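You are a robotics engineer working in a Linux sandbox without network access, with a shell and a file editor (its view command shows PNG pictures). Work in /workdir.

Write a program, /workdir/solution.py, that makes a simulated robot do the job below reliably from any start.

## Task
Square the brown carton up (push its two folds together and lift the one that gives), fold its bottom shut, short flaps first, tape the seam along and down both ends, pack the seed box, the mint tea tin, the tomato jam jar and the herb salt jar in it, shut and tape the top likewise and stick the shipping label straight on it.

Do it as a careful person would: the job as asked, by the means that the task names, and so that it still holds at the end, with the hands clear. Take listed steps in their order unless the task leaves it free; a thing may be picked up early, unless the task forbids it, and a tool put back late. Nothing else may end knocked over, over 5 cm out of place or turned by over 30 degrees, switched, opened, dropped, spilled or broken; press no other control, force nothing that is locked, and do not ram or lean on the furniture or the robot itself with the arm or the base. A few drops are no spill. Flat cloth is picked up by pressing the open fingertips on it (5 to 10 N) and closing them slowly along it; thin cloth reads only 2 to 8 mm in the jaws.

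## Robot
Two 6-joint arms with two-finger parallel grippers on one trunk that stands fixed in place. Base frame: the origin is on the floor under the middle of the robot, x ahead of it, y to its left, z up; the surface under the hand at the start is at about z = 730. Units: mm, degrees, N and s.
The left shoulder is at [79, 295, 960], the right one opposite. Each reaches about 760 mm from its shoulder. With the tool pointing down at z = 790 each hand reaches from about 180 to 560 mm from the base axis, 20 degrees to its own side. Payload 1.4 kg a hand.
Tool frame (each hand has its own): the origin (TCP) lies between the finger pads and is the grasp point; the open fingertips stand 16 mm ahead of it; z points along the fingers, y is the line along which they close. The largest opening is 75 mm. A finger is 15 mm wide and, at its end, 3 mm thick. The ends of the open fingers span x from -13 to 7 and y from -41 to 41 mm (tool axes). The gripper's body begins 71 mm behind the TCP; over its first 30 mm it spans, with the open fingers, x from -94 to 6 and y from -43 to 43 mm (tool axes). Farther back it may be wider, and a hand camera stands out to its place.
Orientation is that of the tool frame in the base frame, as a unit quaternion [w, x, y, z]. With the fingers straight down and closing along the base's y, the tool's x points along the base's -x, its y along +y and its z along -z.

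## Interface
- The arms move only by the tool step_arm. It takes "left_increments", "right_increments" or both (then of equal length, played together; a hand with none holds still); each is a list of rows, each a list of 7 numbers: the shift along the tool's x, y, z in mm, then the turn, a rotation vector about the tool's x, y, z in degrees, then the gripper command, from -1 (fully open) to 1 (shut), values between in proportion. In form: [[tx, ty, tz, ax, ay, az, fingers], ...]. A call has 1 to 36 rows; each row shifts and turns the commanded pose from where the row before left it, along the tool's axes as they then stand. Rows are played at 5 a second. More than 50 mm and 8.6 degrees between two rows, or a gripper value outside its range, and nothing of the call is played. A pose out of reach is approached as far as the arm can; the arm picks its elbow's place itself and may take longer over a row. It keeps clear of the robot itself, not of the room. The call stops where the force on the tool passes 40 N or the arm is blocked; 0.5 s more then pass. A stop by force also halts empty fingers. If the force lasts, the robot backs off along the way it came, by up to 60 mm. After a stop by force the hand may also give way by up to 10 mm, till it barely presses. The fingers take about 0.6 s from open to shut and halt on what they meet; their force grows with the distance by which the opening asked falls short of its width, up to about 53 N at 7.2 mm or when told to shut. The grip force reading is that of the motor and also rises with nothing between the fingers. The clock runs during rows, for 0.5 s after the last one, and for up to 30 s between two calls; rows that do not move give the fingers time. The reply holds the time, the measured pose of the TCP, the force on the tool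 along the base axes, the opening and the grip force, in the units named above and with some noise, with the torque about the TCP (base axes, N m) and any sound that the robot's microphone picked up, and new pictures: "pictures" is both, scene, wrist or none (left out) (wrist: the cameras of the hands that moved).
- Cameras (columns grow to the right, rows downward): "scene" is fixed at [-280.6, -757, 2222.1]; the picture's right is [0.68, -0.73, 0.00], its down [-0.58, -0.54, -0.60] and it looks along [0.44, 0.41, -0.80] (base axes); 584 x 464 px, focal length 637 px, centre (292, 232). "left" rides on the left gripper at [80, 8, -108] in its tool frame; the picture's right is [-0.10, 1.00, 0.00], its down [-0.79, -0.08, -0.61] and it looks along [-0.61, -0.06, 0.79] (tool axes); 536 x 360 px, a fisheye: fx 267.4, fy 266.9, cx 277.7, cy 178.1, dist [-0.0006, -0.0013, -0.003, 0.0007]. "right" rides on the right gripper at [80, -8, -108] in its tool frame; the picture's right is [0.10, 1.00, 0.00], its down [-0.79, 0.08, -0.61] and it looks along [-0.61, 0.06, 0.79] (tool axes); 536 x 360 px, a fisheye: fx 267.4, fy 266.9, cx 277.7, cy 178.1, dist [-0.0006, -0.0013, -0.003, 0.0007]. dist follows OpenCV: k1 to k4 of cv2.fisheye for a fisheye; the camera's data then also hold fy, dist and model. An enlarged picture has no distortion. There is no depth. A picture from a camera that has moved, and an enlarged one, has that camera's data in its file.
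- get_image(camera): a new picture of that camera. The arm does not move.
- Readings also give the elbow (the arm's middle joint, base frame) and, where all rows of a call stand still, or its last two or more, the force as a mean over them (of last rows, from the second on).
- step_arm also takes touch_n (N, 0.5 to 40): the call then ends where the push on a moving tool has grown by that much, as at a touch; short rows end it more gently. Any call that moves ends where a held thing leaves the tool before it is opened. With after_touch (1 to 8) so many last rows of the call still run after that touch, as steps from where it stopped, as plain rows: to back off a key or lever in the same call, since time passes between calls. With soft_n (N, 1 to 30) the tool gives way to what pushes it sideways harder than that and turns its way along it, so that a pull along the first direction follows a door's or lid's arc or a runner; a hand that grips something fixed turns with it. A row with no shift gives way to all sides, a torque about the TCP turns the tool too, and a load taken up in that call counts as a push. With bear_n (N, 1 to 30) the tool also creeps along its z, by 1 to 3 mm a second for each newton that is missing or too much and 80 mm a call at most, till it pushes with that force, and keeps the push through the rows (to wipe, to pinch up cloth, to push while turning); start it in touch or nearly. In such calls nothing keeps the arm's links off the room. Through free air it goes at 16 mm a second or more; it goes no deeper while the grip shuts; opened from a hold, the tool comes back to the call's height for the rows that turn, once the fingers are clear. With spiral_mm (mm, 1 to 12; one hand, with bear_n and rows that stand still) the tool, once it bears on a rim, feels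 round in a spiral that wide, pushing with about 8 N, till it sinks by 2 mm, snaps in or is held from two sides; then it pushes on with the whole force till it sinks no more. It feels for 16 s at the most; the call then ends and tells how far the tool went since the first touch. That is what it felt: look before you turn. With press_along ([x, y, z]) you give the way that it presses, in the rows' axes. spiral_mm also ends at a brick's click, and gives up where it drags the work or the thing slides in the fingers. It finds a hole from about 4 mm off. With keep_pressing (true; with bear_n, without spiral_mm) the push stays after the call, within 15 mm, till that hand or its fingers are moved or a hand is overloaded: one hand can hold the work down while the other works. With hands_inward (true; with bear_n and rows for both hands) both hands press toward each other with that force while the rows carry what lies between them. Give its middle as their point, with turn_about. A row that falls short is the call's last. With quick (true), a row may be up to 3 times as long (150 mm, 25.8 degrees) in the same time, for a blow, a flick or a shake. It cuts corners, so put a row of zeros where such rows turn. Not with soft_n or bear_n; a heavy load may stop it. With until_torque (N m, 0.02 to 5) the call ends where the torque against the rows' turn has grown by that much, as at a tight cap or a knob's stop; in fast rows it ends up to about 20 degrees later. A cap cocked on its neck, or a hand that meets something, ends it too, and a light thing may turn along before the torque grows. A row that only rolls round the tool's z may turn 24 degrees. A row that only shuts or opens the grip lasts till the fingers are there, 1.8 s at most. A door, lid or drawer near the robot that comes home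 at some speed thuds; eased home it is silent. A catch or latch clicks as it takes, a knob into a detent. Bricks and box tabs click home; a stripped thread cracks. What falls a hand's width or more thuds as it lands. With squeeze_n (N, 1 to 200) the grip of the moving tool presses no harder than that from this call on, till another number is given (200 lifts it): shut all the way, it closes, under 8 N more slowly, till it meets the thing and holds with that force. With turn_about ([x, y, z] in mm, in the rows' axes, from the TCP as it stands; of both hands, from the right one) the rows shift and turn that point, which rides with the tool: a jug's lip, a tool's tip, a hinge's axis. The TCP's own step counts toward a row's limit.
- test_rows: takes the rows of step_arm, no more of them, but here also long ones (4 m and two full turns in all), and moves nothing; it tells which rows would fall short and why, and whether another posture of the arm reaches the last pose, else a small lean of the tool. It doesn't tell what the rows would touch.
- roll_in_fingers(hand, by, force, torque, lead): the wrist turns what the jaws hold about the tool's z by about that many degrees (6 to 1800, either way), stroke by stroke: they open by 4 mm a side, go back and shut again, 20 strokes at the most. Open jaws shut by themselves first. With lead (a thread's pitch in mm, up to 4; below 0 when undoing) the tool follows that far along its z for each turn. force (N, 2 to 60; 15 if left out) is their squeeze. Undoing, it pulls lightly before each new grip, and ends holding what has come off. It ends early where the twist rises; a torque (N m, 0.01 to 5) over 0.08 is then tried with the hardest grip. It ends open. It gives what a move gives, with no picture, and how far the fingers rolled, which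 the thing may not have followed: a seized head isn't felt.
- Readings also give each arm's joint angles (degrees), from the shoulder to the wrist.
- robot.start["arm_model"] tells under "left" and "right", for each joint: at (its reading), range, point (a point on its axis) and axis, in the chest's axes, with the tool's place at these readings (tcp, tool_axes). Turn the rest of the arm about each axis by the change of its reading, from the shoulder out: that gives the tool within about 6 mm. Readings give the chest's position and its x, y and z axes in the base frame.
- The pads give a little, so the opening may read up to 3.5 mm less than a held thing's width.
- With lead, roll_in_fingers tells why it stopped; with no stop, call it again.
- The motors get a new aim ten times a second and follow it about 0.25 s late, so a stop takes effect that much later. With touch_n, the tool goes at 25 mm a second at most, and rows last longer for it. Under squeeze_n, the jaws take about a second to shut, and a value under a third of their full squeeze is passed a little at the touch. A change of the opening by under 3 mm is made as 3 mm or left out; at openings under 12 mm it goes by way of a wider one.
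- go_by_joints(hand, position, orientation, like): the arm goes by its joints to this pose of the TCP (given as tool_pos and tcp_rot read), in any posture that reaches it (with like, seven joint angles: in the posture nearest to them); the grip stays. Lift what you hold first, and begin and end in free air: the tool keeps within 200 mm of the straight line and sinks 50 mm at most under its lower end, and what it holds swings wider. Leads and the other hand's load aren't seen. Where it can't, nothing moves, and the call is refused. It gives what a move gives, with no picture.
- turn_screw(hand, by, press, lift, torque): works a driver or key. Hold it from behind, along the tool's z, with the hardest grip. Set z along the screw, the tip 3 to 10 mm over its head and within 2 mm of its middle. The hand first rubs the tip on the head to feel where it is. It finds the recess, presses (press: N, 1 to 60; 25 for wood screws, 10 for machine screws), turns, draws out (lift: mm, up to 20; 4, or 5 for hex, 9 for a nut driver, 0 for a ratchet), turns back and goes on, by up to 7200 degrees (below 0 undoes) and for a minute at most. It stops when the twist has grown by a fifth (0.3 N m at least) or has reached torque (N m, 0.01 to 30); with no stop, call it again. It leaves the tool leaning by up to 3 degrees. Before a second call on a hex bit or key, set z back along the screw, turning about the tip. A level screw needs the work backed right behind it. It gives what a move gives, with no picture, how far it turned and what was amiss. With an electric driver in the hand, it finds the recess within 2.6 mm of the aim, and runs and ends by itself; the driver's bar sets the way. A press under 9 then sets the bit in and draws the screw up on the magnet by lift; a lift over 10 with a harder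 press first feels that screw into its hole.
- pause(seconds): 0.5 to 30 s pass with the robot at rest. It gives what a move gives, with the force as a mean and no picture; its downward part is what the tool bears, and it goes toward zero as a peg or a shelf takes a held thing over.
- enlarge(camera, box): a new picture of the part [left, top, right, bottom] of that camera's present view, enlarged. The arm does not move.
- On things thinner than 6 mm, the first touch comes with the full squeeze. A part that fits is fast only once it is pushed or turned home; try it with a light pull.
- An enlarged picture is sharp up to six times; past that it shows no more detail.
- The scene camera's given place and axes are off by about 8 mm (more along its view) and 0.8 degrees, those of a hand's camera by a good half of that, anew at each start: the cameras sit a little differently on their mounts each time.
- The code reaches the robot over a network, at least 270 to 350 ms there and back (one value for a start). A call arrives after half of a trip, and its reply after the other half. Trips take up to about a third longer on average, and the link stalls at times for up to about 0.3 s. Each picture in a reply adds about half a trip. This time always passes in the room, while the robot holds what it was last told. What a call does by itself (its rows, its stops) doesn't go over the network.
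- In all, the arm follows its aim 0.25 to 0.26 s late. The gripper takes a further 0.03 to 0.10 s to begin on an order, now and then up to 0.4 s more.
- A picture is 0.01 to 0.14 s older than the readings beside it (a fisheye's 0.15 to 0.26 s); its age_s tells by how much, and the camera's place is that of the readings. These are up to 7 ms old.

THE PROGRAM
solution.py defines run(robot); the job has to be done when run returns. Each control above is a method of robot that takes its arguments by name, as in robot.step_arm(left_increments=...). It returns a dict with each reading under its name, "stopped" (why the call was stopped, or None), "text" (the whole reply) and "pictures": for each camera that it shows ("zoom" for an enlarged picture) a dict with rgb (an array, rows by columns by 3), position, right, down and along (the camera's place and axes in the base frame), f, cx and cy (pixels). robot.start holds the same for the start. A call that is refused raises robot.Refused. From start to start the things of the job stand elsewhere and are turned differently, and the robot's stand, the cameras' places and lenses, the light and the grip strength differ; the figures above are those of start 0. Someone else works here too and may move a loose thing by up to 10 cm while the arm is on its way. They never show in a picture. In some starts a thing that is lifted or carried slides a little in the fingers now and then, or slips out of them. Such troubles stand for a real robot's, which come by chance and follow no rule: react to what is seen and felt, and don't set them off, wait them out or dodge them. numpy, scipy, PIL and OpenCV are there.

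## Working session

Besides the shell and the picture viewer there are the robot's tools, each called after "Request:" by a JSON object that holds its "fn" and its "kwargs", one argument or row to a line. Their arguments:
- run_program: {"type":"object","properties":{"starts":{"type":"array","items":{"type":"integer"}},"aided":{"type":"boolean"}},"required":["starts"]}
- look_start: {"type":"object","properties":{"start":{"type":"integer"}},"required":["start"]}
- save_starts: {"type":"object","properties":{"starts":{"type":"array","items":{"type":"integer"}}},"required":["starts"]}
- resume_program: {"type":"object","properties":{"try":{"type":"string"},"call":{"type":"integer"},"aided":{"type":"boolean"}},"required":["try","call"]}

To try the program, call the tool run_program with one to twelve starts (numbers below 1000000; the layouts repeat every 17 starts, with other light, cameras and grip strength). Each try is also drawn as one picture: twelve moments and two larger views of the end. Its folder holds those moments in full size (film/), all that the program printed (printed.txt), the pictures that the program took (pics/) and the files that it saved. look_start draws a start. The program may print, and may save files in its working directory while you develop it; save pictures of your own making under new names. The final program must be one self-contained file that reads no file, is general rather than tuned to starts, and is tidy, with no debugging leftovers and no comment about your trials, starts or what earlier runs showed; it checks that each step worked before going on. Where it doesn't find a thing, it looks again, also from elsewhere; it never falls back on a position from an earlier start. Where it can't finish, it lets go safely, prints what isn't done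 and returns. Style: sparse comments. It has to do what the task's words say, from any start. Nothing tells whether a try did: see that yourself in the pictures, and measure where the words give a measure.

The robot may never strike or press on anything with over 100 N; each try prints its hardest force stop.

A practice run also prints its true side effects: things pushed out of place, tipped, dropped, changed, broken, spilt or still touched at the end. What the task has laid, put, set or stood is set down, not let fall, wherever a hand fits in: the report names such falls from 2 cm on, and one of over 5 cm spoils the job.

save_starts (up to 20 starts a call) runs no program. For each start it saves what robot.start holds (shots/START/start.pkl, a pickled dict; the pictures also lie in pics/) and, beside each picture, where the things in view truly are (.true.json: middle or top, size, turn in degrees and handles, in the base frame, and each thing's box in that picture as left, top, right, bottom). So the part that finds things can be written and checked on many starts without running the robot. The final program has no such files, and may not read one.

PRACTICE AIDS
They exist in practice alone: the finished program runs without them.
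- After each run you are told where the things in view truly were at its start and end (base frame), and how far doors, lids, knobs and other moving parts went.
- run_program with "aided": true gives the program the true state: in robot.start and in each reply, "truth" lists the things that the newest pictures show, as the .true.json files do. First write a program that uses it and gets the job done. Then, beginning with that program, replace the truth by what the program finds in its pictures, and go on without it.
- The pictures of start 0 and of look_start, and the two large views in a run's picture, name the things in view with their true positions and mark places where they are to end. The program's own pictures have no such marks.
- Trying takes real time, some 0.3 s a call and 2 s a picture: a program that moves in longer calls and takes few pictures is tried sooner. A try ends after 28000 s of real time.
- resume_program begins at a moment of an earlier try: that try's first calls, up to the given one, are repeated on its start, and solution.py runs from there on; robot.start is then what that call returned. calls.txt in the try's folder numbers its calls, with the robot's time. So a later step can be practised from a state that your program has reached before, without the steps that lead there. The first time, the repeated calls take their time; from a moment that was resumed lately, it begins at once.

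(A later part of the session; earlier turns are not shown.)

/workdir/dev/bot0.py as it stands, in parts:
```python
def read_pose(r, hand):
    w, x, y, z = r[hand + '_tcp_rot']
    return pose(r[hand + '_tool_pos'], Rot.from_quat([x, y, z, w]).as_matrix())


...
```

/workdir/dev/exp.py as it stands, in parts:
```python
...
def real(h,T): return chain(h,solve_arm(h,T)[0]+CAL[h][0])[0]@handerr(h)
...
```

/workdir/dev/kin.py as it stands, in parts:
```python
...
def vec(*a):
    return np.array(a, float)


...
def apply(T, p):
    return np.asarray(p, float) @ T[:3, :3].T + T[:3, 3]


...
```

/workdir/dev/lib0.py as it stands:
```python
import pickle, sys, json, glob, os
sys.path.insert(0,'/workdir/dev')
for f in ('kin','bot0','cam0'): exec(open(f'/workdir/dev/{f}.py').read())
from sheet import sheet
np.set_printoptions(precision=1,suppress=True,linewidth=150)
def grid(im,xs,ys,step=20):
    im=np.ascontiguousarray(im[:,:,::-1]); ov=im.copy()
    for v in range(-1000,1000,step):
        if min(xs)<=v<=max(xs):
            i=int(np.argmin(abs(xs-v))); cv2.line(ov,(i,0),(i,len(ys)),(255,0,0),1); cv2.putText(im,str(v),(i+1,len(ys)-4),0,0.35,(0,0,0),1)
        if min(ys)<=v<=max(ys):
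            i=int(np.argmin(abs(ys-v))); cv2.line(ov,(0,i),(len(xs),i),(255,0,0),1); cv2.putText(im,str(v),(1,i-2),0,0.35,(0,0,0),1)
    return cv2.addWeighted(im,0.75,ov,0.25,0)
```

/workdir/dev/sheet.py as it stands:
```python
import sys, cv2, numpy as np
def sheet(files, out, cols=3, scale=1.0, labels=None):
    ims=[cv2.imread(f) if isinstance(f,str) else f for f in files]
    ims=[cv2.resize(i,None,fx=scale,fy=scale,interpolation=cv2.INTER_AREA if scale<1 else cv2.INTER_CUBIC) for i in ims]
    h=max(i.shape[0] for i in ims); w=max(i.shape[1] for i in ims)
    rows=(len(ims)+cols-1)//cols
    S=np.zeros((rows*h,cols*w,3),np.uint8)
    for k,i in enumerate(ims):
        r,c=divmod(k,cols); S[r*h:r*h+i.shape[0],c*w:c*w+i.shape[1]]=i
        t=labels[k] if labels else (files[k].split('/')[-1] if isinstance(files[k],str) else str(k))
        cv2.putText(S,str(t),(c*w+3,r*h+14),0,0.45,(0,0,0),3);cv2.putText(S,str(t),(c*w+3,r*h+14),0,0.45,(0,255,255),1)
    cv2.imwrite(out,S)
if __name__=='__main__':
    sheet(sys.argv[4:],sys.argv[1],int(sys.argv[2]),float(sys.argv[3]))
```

Request:
{"fn": "resume_program", "kwargs": {
  "try": "runs/046_start4",
  "call": 121,
  "aided": true
}}

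```text
start 4: the program ran to its end; ended at 282 s after 19 calls; force stops 0; side effects: none; picture: runs/047_start4/film.png
truly, at the start (base frame, mm): brown carton middle [410.0, -137.0, 732.0], turned -90.0 degrees; seed box middle [415.0, 60.0, 745.0], turned -82.0 degrees; brown carton inside top [365.0, -137.0, 813.0], turned -90.0 degrees; mint tea tin middle [280.0, 249.0, 762.0], turned 134.0 degrees; tomato jam jar middle [281.0, 71.0, 761.0], turned -89.0 degrees; herb salt jar middle [371.0, 170.0, 759.0], turned 123.0 degrees; shipping label middle [545.0, 128.0, 805.0], turned -90.0 degrees; brown carton left bottom flap middle [323.0, -102.0, 738.0], turned to 0.0 degrees (shut 90.0, open 0.0); brown carton front bottom flap middle [319.0, -137.0, 732.0], turned to 0.0 degrees (shut 90.0, open 0.0); brown carton left wall middle [410.0, -102.0, 738.0], turned to 2.0 degrees (shut 90.0, open 0.0); brown carton back bottom flap middle [319.0, -297.0, 741.0], turned to 0.0 degrees (shut 90.0, open 0.0); brown carton left top flap middle [497.0, -102.0, 738.0], turned to 0.0 degrees (shut 90.0, open 0.0); brown carton back wall middle [410.0, -297.0, 741.0], turned to 178.0 degrees (shut 90.0, open 0.0); brown carton front top flap middle [501.0, -137.0, 732.0], turned to 0.0 degrees (shut 90.0, open 0.0); brown carton right bottom flap middle [323.0, -332.0, 735.0], turned to -0.0 degrees (shut 90.0, open 0.0); brown carton right wall middle [410.0, -332.0, 735.0], turned to 2.0 degrees (shut 90.0, open 0.0)
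truly, at the end (base frame, mm): brown carton middle [321.0, -174.0, 861.0], turned -82.0 degrees; seed box middle [415.0, 60.0, 745.0], turned -82.0 degrees; brown carton inside top [402.0, -163.0, 906.0], turned -82.0 degrees; mint tea tin middle [280.0, 249.0, 762.0], turned 134.0 degrees; tomato jam jar middle [281.0, 71.0, 761.0], turned -89.0 degrees; herb salt jar middle [371.0, 170.0, 759.0], turned 123.0 degrees; shipping label middle [545.0, 128.0, 805.0], turned -90.0 degrees; brown carton left bottom flap middle [392.0, -88.0, 910.0], turned to 87.3 degrees (shut 90.0, open 0.0); brown carton left wall middle [386.0, -48.0, 861.0], turned to 89.9 degrees (shut 90.0, open 0.0); brown carton front bottom flap middle [353.0, -170.0, 937.0], turned to 51.9 degrees (shut 90.0, open 0.0); brown carton back bottom flap middle [451.0, -157.0, 937.0], turned to 51.9 degrees (shut 90.0, open 0.0); brown carton left top flap middle [386.0, -48.0, 774.0], turned to 0.0 degrees (shut 90.0, open 0.0); brown carton back wall middle [483.0, -152.0, 861.0], turned to 90.1 degrees (shut 90.0, open 0.0); label feeder middle [571.0, 128.0, 767.0], turned -90.0 degrees; brown carton right bottom flap middle [412.0, -239.0, 910.0], turned to 87.3 degrees (shut 90.0, open 0.0); brown carton back top flap middle [483.0, -153.0, 770.0], turned to 0.5 degrees (shut 90.0, open 0.0)
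truly, parts that move: brown carton left bottom flap turns from 90 (shut) to 0 (open) degrees: 0 at the start, 0 to 90 on the way, 87.3 at the end; brown carton front bottom flap turns from 90 (shut) to 0 (open) degrees: 0 at the start, 0 to 90.3 on the way, 51.9 at the end; brown carton left wall turns from 90 (shut) to 0 (open) degrees: 2 at the start, 2 to 90.5 on the way, 89.9 at the end; brown carton back bottom flap turns from 90 (shut) to 0 (open) degrees: 0 at the start, 0 to 88.1 on the way, 51.9 at the end; brown carton left top flap turns from 90 (shut) to 0 (open) degrees: 0 at the start, 0 to 0 on the way, 0 at the end; brown carton back wall turns from 90 (shut) to 0 (open) degrees: 178 at the start, 89.5 to 178 on the way, 90.1 at the end; brown carton front top flap turns from 90 (shut) to 0 (open) degrees: 0 at the start, 0 to 0 on the way, 0 at the end; brown carton right bottom flap turns from 90 (shut) to 0 (open) degrees: -0 at the start, -0 to 90 on the way, 87.3 at the end
resumed 238.1 237.4
off r[ 385 -240  929]F[1 0 0]bac[ 447 -158  934]56.9 fro[ 356 -172  929]66.1 lef[384 -50 861]90.5
11.8
40 r[ 385 -178  919]F[-1 -1 -2]lef[386 -48 861]89.9 fro[ 353 -170  937]51.9 bac[ 451 -157  937]51.9
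edge r[386 -74 911]F[-1 -3  0]lef[386 -48 861]89.9 bac[ 451 -157  937]51.9 fro[ 353 -170  937]51.9
over r[386 -99 938]F[-1 -3  0]lef[386 -48 861]89.9 bac[ 451 -157  937]51.9 fro[ 353 -170  937]51.9
down r[ 386 -114  885]F[0 0 2]lef[386 -48 861]89.9 bac[ 451 -157  937]51.9 fro[ 353 -170  937]51.9
58 r[ 389 -118  881]F[0 2 0]lef[386 -48 861]89.9 fro[ 353 -170  937]51.9 bac[ 451 -157  937]51.9
72 r[ 392 -110  872]F[ 1  2 -1]lef[386 -48 861]89.9 fro[ 353 -170  937]51.9 bac[ 451 -157  937]51.9
away r[385 -43 862]F[-1 -2  0]lef[386 -48 861]89.9 fro[ 353 -170  937]51.9 bac[ 451 -157  937]51.9
```

```bash
cd /workdir; python3 dev/sheet.py dev/v/a.png 3 0.9 $(ls runs/047_start4/pics/*.png | tail -8)
```

```text
(no output)
```

View /workdir/dev/v/a.png

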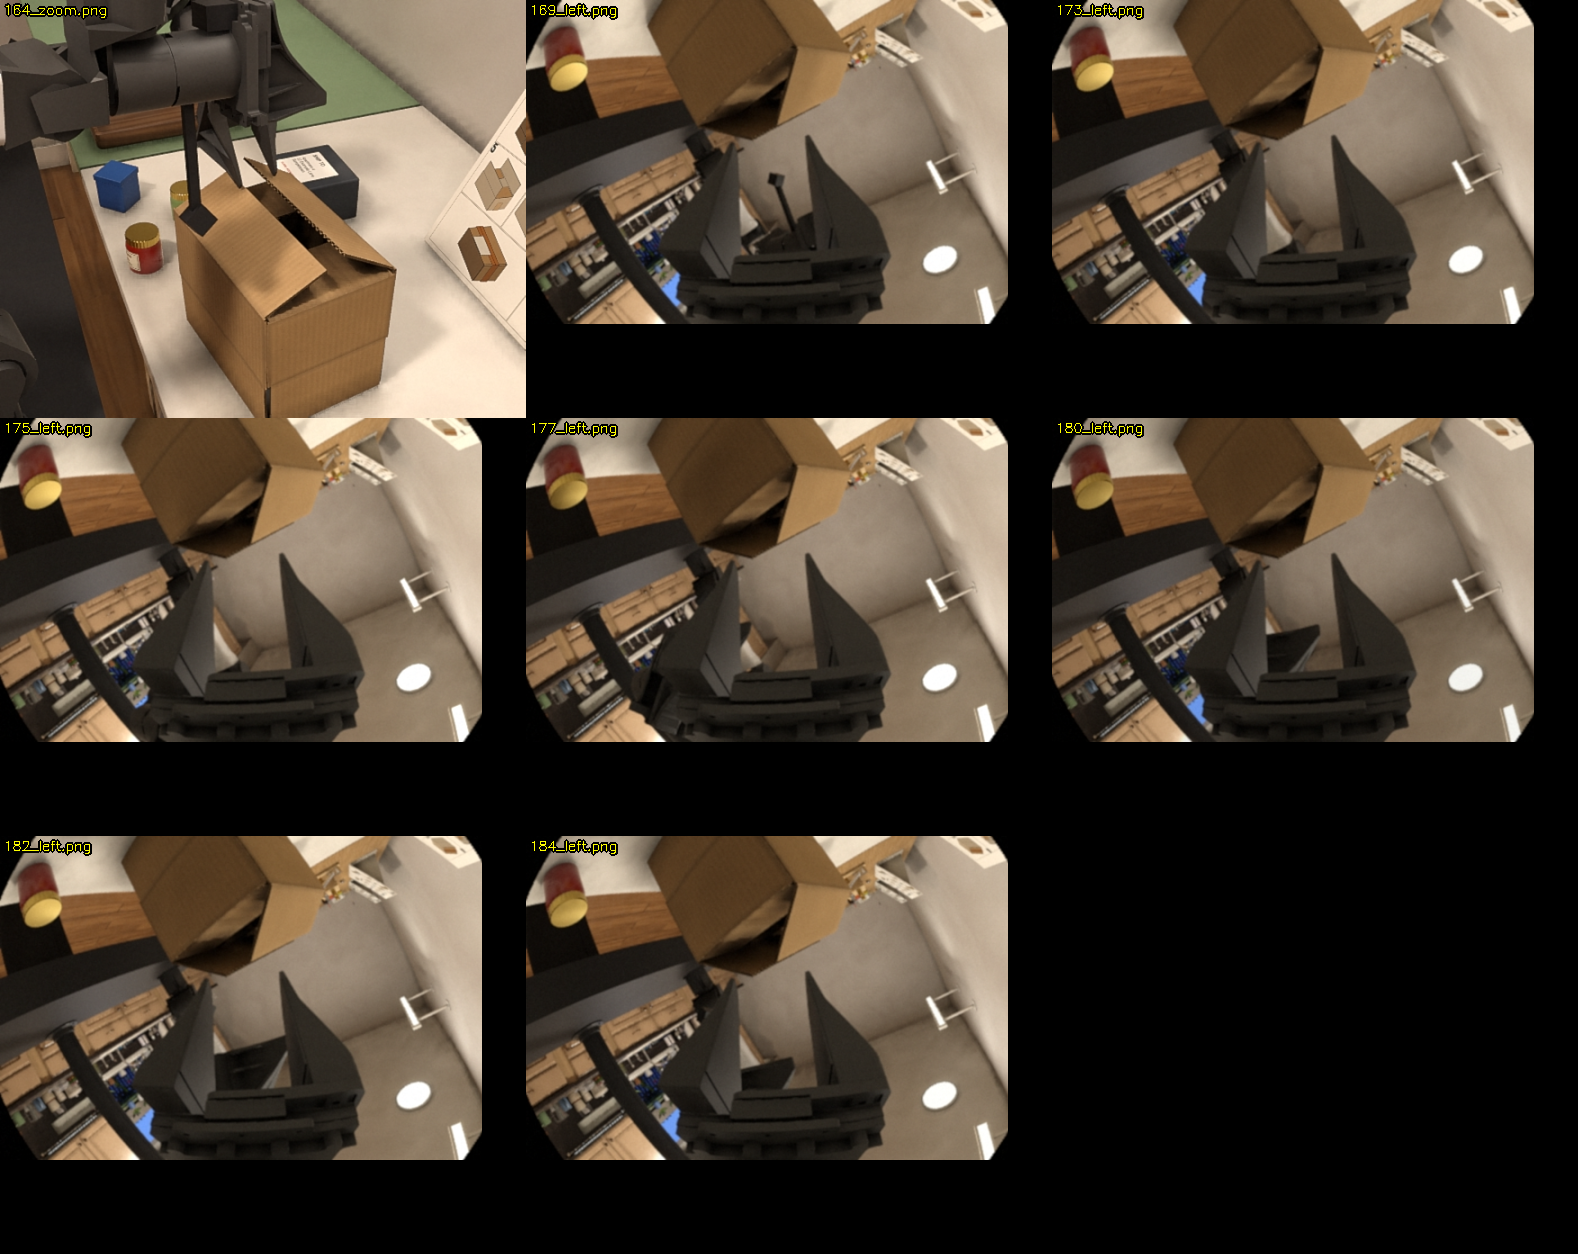

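View /workdir/runs/047_start4/film.png

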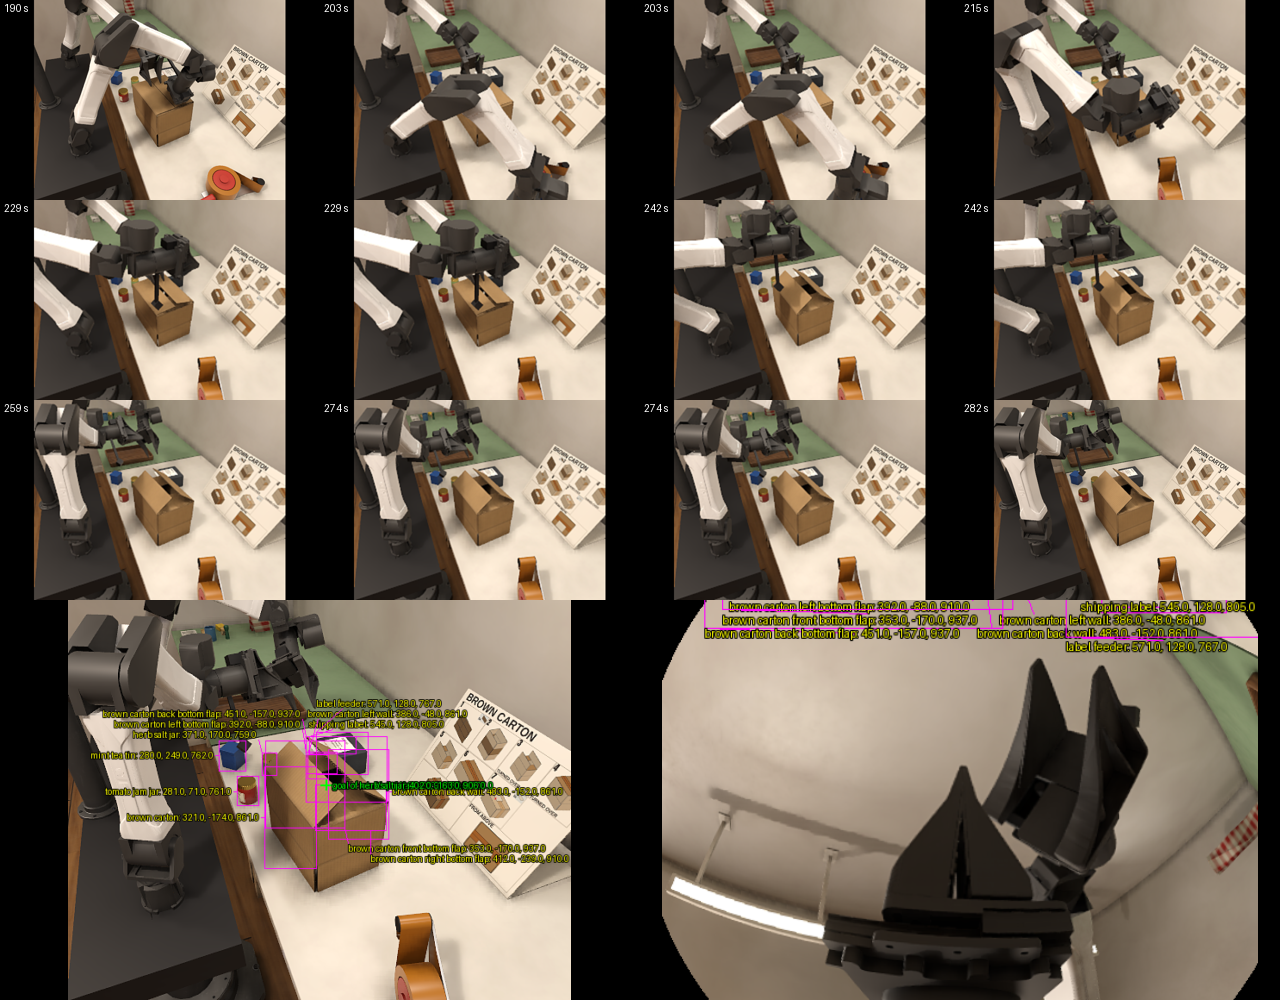

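```bash
cd /workdir; sed -n '103,124p' runs/047_start4/calls.txt | tr '\n' ';'; echo; sed -n '103,124p' runs/046_start4/calls.txt | tr '\n' ';'; ls runs/047_start4/film
```

```text
103 192.4 s step_arm;104 194.0 s step_arm;105 196.8 s step_arm;106 199.6 s step_arm;107 203.0 s step_arm;108 203.3 s get_image;109 206.3 s step_arm;110 213.3 s step_arm;111 215.3 s step_arm;112 215.6 s enlarge;113 217.8 s step_arm;114 220.2 s step_arm;115 220.5 s enlarge;116 224.5 s step_arm;117 224.8 s enlarge;118 229.3 s step_arm;119 232.7 s step_arm;120 233.0 s enlarge;121 237.4 s step_arm;122 239.6 s step_arm;123 239.9 s enlarge;124 242.1 s step_arm;
103 192.4 s step_arm;104 194.0 s step_arm;105 196.8 s step_arm;106 199.6 s step_arm;107 203.0 s step_arm;108 203.3 s get_image;109 206.3 s step_arm;110 213.3 s step_arm;111 216.0 s step_arm;112 216.3 s enlarge;113 218.5 s step_arm;114 220.9 s step_arm;115 221.2 s enlarge;116 225.2 s step_arm;117 225.6 s enlarge;118 230.0 s step_arm;119 233.4 s step_arm;120 233.7 s enlarge;121 238.1 s step_arm;122 238.4 s enlarge;123 238.8 s get_image;00_190s.png
01_203s.png
02_203s.png
03_215s.png
04_229s.png
05_229s.png
06_242s.png
07_242s.png
08_259s.png
09_274s.png
10_274s.png
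11_282s.png
```

```bash
cd /workdir
cat > /tmp/s.py <<'EOF'
exec(open('dev/lib0.py').read());exec(open('dev/exp.py').read())
st,L=pickle.load(open('runs/046_start4/log.pkl','rb'))
for n,c,r in L:
    if n=='step_arm':
        print(r['clock'],apply(real('left',read_pose(r,'left')),vec(7,0,16)),r['left_force'],r['left_ft_torque'],r['right_force'],r['right_ft_torque'],r['right_width'])
print(L[-3][2]['text'])
EOF
python3 /tmp/s.py
```

```text
194.0 [ 406.3 -108.9  904.1] [0.0, 0.1, 16.7] [-0.24, 0.22, 0.01] [-3.5, 1.5, -0.9] [0.01, 0.0, -0.04] 74.8
196.8 [ 406.5 -108.8  904.1] [-0.1, 0.3, 16.8] [-0.23, 0.24, 0.03] [-1.8, 1.7, 0.0] [0.09, 0.01, -0.03] 74.8
199.6 [ 406.5 -108.8  904.3] [-0.1, 0.4, 16.8] [-0.23, 0.25, 0.02] [-0.1, -0.3, -0.1] [0.04, 0.01, 0.0] 74.8
203.0 [ 408.1 -108.8  904.5] [-0.1, 0.4, 16.2] [-0.22, 0.17, -0.01] [2.7, -2.0, 3.0] [0.14, 0.22, -0.04] 21.8
206.3 [ 408.3 -108.7  904.5] [-1.4, -0.3, 17.0] [-0.25, 0.2, -0.02] [-3.6, 2.5, -5.1] [-0.21, 0.26, 0.03] 21.8
213.3 [ 408.5 -108.7  904.5] [-0.5, -0.1, 17.0] [-0.21, 0.21, 0.0] [2.6, -1.7, -3.6] [0.04, 0.05, -0.03] 21.8
216.0 [ 408.6 -108.7  904.5] [0.1, 0.0, 16.8] [-0.25, 0.2, 0.04] [0.0, 0.1, -1.9] [-0.08, 0.08, 0.02] 21.8
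218.5 [ 408.7 -108.7  904.5] [0.7, -1.0, 16.7] [-0.23, 0.18, 0.01] [2.3, -2.1, -4.7] [-0.14, 0.03, 0.08] 21.8
220.9 [ 408.7 -108.7  904.5] [0.6, 0.1, 16.7] [-0.25, 0.22, 0.04] [3.1, -9.0, -4.4] [-1.14, -0.06, 0.14] 21.8
225.2 [ 409.4 -109.2  905.3] [0.9, 0.7, 17.3] [-0.23, 0.21, 0.04] [0.9, -6.9, -6.7] [-1.09, -0.15, 0.03] 21.8
230.0 [ 409.5 -108.6  904.4] [0.0, 0.1, 16.7] [-0.2, 0.1, -0.02] [-1.4, 0.5, 4.9] [0.89, 0.61, 0.27] 21.8
233.4 [ 409.5 -108.4  904. ] [-1.5, 0.5, 16.0] [-0.21, 0.17, -0.01] [-1.5, -1.4, 6.0] [0.27, 0.53, 0.18] 21.8
238.1 [ 409.5 -108.4  904. ] [-0.7, 0.6, 17.6] [-0.2, 0.17, 0.02] [-1.9, -1.8, 3.7] [0.11, 0.34, 0.09] 21.8
clock: 238.1
left_tool_pos: [408.0, -96.4, 918.8]
left_tcp_rot: [0.365, 0.601, 0.646, -0.298]
left_force: [-0.7, 0.6, 17.6]
left_mean force: [0.13, 0.21, 16.82]
left_ft_torque: [-0.2, 0.17, 0.02]
left_width: 43.5
left_grasp_force: 0.0
left_joint angles: [40.7, 28.6, 0.0, 97.2, 6.0, 56.6, -29.9]
left_elbow: [170.9, 204.1, 1191.9]
right_tool_pos: [402.1, -223.5, 1117.1]
right_tcp_rot: [0.709, -0.08, 0.701, 0.022]
right_force: [-1.9, -1.8, 3.7]
right_mean force: [-1.81, -2.05, 3.83]
right_ft_torque: [0.11, 0.34, 0.09]
right_width: 21.8
right_grasp_force: 59.1
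right_joint angles: [17.7, -37.4, 0.0, 143.5, -16.4, 99.5, -4.9]
right_elbow: [-73.8, -342.9, 1169.9]
right joints allow a turn about the tool's z of: [120.0, -110.0]
chest position: [-0.4, 0.1, 959.9]
chest axes: [[1.0, 0.0, 0.0003], [0.0, 1.0, -0.0001], [-0.0003, 0.0001, 1.0]]
```

```bash
cd /workdir; ls dev runs | head -100
```

```text
dev:
bot0.py
calib_study.py
calib_study2.py
cam0.py
dry.py
exp.py
kin.py
lib0.py
mk.sh
sheet.py
tips_study.py
v

runs:
002_start8
003_start4
004_start4
005_start4
006_start4
007_start4
008_start4
009_start4
010_start4
011_start4
012_start4
013_start4
014_start4
015_start4
016_start4
017_start4
018_start4
019_start4
020_start4
021_start4
022_start4
023_start4
024_start4
025_start4
026_start4
027_start4
028_start4
029_start4
030_start4
031_start4
032_start4
033_start4
034_start4
035_start4
036_start4
037_start4
038_start4
039_start4
040_start4
041_start4
042_start4
043_start4
044_start4
045_start4
046_start4
047_start4
```

```bash
cd /workdir; cat dev/kin.py dev/bot0.py dev/cam0.py
```

```text
import numpy as np, cv2
from scipy.spatial.transform import Rotation as Rot

X, Y, Z = np.eye(3)
SIDE = {'left': 1.0, 'right': -1.0}
Q_LOW = np.array([-148.0, -88.0, 2.0, -88.0, 2.0, -118.0])
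Q_HIGH = np.array([173.0, 118.0, 175.0, 88.0, 178.0, 118.0])


def vec(*a):
    return np.array(a, float)


def unit(v):
    v = np.asarray(v, float)
    return v / np.linalg.norm(v)


def rot(axis, deg):
    return Rot.from_rotvec(unit(axis) * np.radians(deg)).as_matrix()


def rotvec(R):
    return np.degrees(Rot.from_matrix(R).as_rotvec())


def from_rotvec(v):
    return Rot.from_rotvec(np.radians(v)).as_matrix()


def pose(p, R=None):
    T = np.eye(4)
    T[:3, 3] = p
    if R is not None:
        T[:3, :3] = R
    return T


def inv(T):
    return pose(-T[:3, :3].T @ T[:3, 3], T[:3, :3].T)


def apply(T, p):
    return np.asarray(p, float) @ T[:3, :3].T + T[:3, 3]


def aim(z, x):
    z = unit(z)
    x = unit(x - z * (z @ x))
    return np.column_stack([x, np.cross(z, x), z])


def chain(hand, q):
    s = SIDE[hand]
    points = [(60, 300 * s, 919), (80, 300 * s, 960), (80, 300 * s, 1224), (325, 300 * s, 1284), (399, 300 * s, 1284), (434, 300 * s, 1284)]
    axes = [-s * Z, Y, Y, Y, s * Z, -s * X]
    T, out = np.eye(4), []
    for p, a, d in zip(points, axes, np.asarray(q) - vec(0, 0, 90, 0, 90, 0)):
        out.append((apply(T, p), T[:3, :3] @ a))
        R = rot(a, d)
        T = T @ pose(vec(*p) - R @ p, R)
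    return T @ pose((565.3, 300 * s, 1240), aim(X, -Z)), out


def solve_arm(hand, T):
    s = SIDE[hand]
    x, z = T[:3, 0], T[:3, 2]
    w = T[:3, 3] - 166.3 * z - 44 * x - vec(60, 300 * s, 960)
    az = np.arctan2(w[1], w[0])
    out, n = vec(np.cos(az), np.sin(az), 0), vec(-np.sin(az), np.cos(az), 0)
    pitch = np.arctan2(-z[2], z @ out)
    if pitch < -np.pi * 0.75:
        pitch += 2 * np.pi
    d = out * np.cos(pitch) - Z * np.sin(pitch)
    up = np.cross(d, n)
    yaw = np.degrees(np.arcsin(np.clip(z @ n, -1, 1)))
    roll = np.degrees(np.arctan2(np.cross(-up, x) @ z, -up @ x))
    r, h = (w - 74 * d) @ out - 20, (w - 74 * d)[2]
    reach = np.hypot(r, h)
    bend = np.arccos(np.clip((reach ** 2 - 264 ** 2 - 252.24 ** 2) / (2 * 264 * 252.24), -1, 1))
    q2 = np.degrees(np.arctan2(r, h) - np.arctan2(252.24 * np.sin(bend), 264 + 252.24 * np.cos(bend)))
    q3 = np.degrees(bend) + 13.76
    q = vec(-s * np.degrees(az), q2, q3, np.degrees(pitch) - q2 - q3 + 90, 90 + s * yaw, -s * roll)
    return q, min((q - Q_LOW).min(), (Q_HIGH - q).min(), (516 - reach) / 2)


def jacobian(hand, q):
    T, joints = chain(hand, q)
    return np.array([[*np.cross(a, T[:3, 3] - p) / 1000, *a] for p, a in joints]).T


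def read_pose(r, hand):
    w, x, y, z = r[hand + '_tcp_rot']
    return pose(r[hand + '_tool_pos'], Rot.from_quat([x, y, z, w]).as_matrix())


def blend(A, B, t):
    return pose(A[:3, 3] + t * (B[:3, 3] - A[:3, 3]), A[:3, :3] @ from_rotvec(t * rotvec(A[:3, :3].T @ B[:3, :3])))


def shifted(T, d):
    return pose(T[:3, 3] + d, T[:3, :3])


def gap(A, B):
    return np.linalg.norm(A[:3, 3] - B[:3, 3]), np.linalg.norm(rotvec(A[:3, :3].T @ B[:3, :3]))


def cam_mount(hand):
    s = SIDE[hand]
    along, right = unit((-0.61, -0.06 * s, 0.79)), vec(-0.1 * s, 1, 0)
    return pose((80, 8 * s, -108), aim(along, right))


class Bot:
    def __init__(self, robot):
        self.robot, self.last = robot, robot.start
        self.cmd = {h: read_pose(robot.start, h) for h in SIDE}
        self.grip = {h: -1.0 if robot.start[h + '_width'] > 70 else 1.0 for h in SIDE}

    def at(self, hand):
        return read_pose(self.last, hand)

    def play(self, paths, grips={}, **opts):
        n = max(len(p) for p in paths.values())
        for h, p in paths.items():
            m = min((solve_arm(h, T) for T in p), key=lambda v: v[1])
            if m[1] < 0:
                print('IK!', h, m)
        for k in range(0, n, 36):
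            rows = {}
            for h, path in paths.items():
                path = (path + [path[-1]] * (n - len(path)))[k:k + 36]
                rows[h + '_increments'] = []
                for i, T in enumerate(path):
                    if h in grips:
                        self.grip[h] = grips[h][min(k + i, len(grips[h]) - 1)]
                    D = inv(self.cmd[h]) @ T
                    rows[h + '_increments'].append([*map(float, D[:3, 3]), *map(float, rotvec(D[:3, :3])), float(self.grip[h])])
                    self.cmd[h] = T
            self.last = self.robot.step_arm(**rows, **opts)
            for l in self.last['text'].split('\n'):
                if 'out of reach' in l:
                    print('REACH',l[:4],l[-75:]); h=l.split()[0]; self.cmd[h]=self.at(h)
            if self.last['stopped']:
                print('STOP', self.last['stopped'])
                for h in paths:
                    self.cmd[h] = self.at(h)
                return False
        return True

    def move(self, mm=30, deg=7, hold=0, opts={}, **goals):
        goals = {h: g if isinstance(g, list) else [g] for h, g in goals.items()}
        paths, now = {h: [] for h in goals}, dict(self.cmd)
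        for k in range(max(len(g) for g in goals.values())):
            to = {h: g[min(k, len(g) - 1)] for h, g in goals.items()}
            n = max(int(np.ceil(max(gap(now[h], T)[0] / mm, gap(now[h], T)[1] / deg, 0.01))) for h, T in to.items())
            for h, T in to.items():
                paths[h] += [blend(now[h], T, (i + 1) / n) for i in range(n)]
                now[h] = T
        return self.play({h: p + [p[-1]] * hold for h, p in paths.items()}, **opts)

    def by_joints(self, hand, T, **k):
        qa, qb = solve_arm(hand, self.cmd[hand])[0], solve_arm(hand, T)[0]
        n = int(np.ceil(max(np.abs(qb - qa).max() / 4, 1)))
        return self.move(mm=45, deg=8, **k, **{hand: [chain(hand, qa + (qb - qa) * (i + 1) / n)[0] for i in range(n)]})

    def jaws(self, hand, width, hold=3, **opts):
        self.grip[hand] = 1 - 2 * width / 75
        return self.play({hand: [self.cmd[hand]] * hold}, **opts)

    def touch(self, hand, d, reach=30, force=6, step=3):
        d = unit(d)
        self.move(hold=2, **{hand: self.cmd[hand]})
        f0 = vec(*self.last[hand + '_mean force'])
        for k in range(int(reach / step)):
            self.move(hold=2, **{hand: shifted(self.cmd[hand], d * step)})
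            f = -(vec(*self.last[hand + '_mean force']) - f0) @ d
            if f > force:
                return shifted(self.at(hand), -d * f / 9)

    def show(self, tag=''):
        r = self.last
        print(tag, r['clock'], *[f"| {h[0]} {np.round(r[h + '_tool_pos'], 1)} e{np.round(self.at(h)[:3, 3] - self.cmd[h][:3, 3], 1)} F{r[h + '_force']} w{r[h + '_width']}" for h in SIDE])


def look_pose(hand, target, dist, az, el, lean=20):
    """Tool pose whose camera sees target from dist, looking along azimuth az and el degrees down."""
    d = rot(Z, az) @ rot(Y, el) @ X
    best = None
    for spin in range(-180, 180, 10):
        R = rot(d, spin) @ aim(d, rot(Z, az) @ Y)
        C = pose(target - d * dist, R @ rot(X, -lean))
        T = C @ inv(cam_mount(hand))
        m = min(solve_arm(hand, T)[1], 12) - abs(spin) * 0.01
        if T[2, 3] > 760 and (best is None or m > best[0]):
            best = m, T
    return best


class View:
    def __init__(self, pic, T=None):
        self.rgb = pic['rgb']
        self.T = pose(pic['position'], aim(np.asarray(pic['along']), np.asarray(pic['right']))) if T is None else T
        self.f, self.c = vec(pic['f'], pic.get('fy', pic['f'])), vec(pic['cx'], pic['cy'])
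        self.k = np.asarray(pic['dist']) if pic.get('model') == 'fisheye' else None

    def project(self, P):
        q = apply(inv(self.T), P)
        if self.k is None:
            return q[..., :2] / np.maximum(q[..., 2:], 1e-3) * self.f + self.c - 0.5
        r = np.maximum(np.linalg.norm(q[..., :2], axis=-1, keepdims=True), 1e-9)
        t = np.minimum(np.arctan2(r, q[..., 2:]), 1.5)
        return q[..., :2] / r * t * np.polyval([*self.k[::-1], 1], t * t) * self.f + self.c - 0.5

    def rays(self, uv):
        m = (np.asarray(uv, float) + 0.5 - self.c) / self.f
        if self.k is None:
            d = np.concatenate([m, np.ones_like(m[..., :1])], -1)
        else:
            r = t = np.maximum(np.linalg.norm(m, axis=-1, keepdims=True), 1e-9)
            for _ in range(4):
                t = r / np.polyval([*self.k[::-1], 1], t * t)
            d = np.concatenate([m / r * np.sin(t), np.cos(t)], -1)
        return d @ self.T[:3, :3].T / np.linalg.norm(d, axis=-1, keepdims=True)

    def on_plane(self, uv, z):
        d = self.rays(uv)
        return self.T[:3, 3] + d * (z - self.T[2, 3]) / d[..., 2:]

    def warp(self, F, xs, ys, img=None):
        gx, gy = np.meshgrid(xs, ys)
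        uv = self.project(apply(F, np.stack([gx, gy, 0 * gx], -1))).astype(np.float32)
        return cv2.remap(self.rgb if img is None else img, uv[..., 0], uv[..., 1], cv2.INTER_LINEAR)
```

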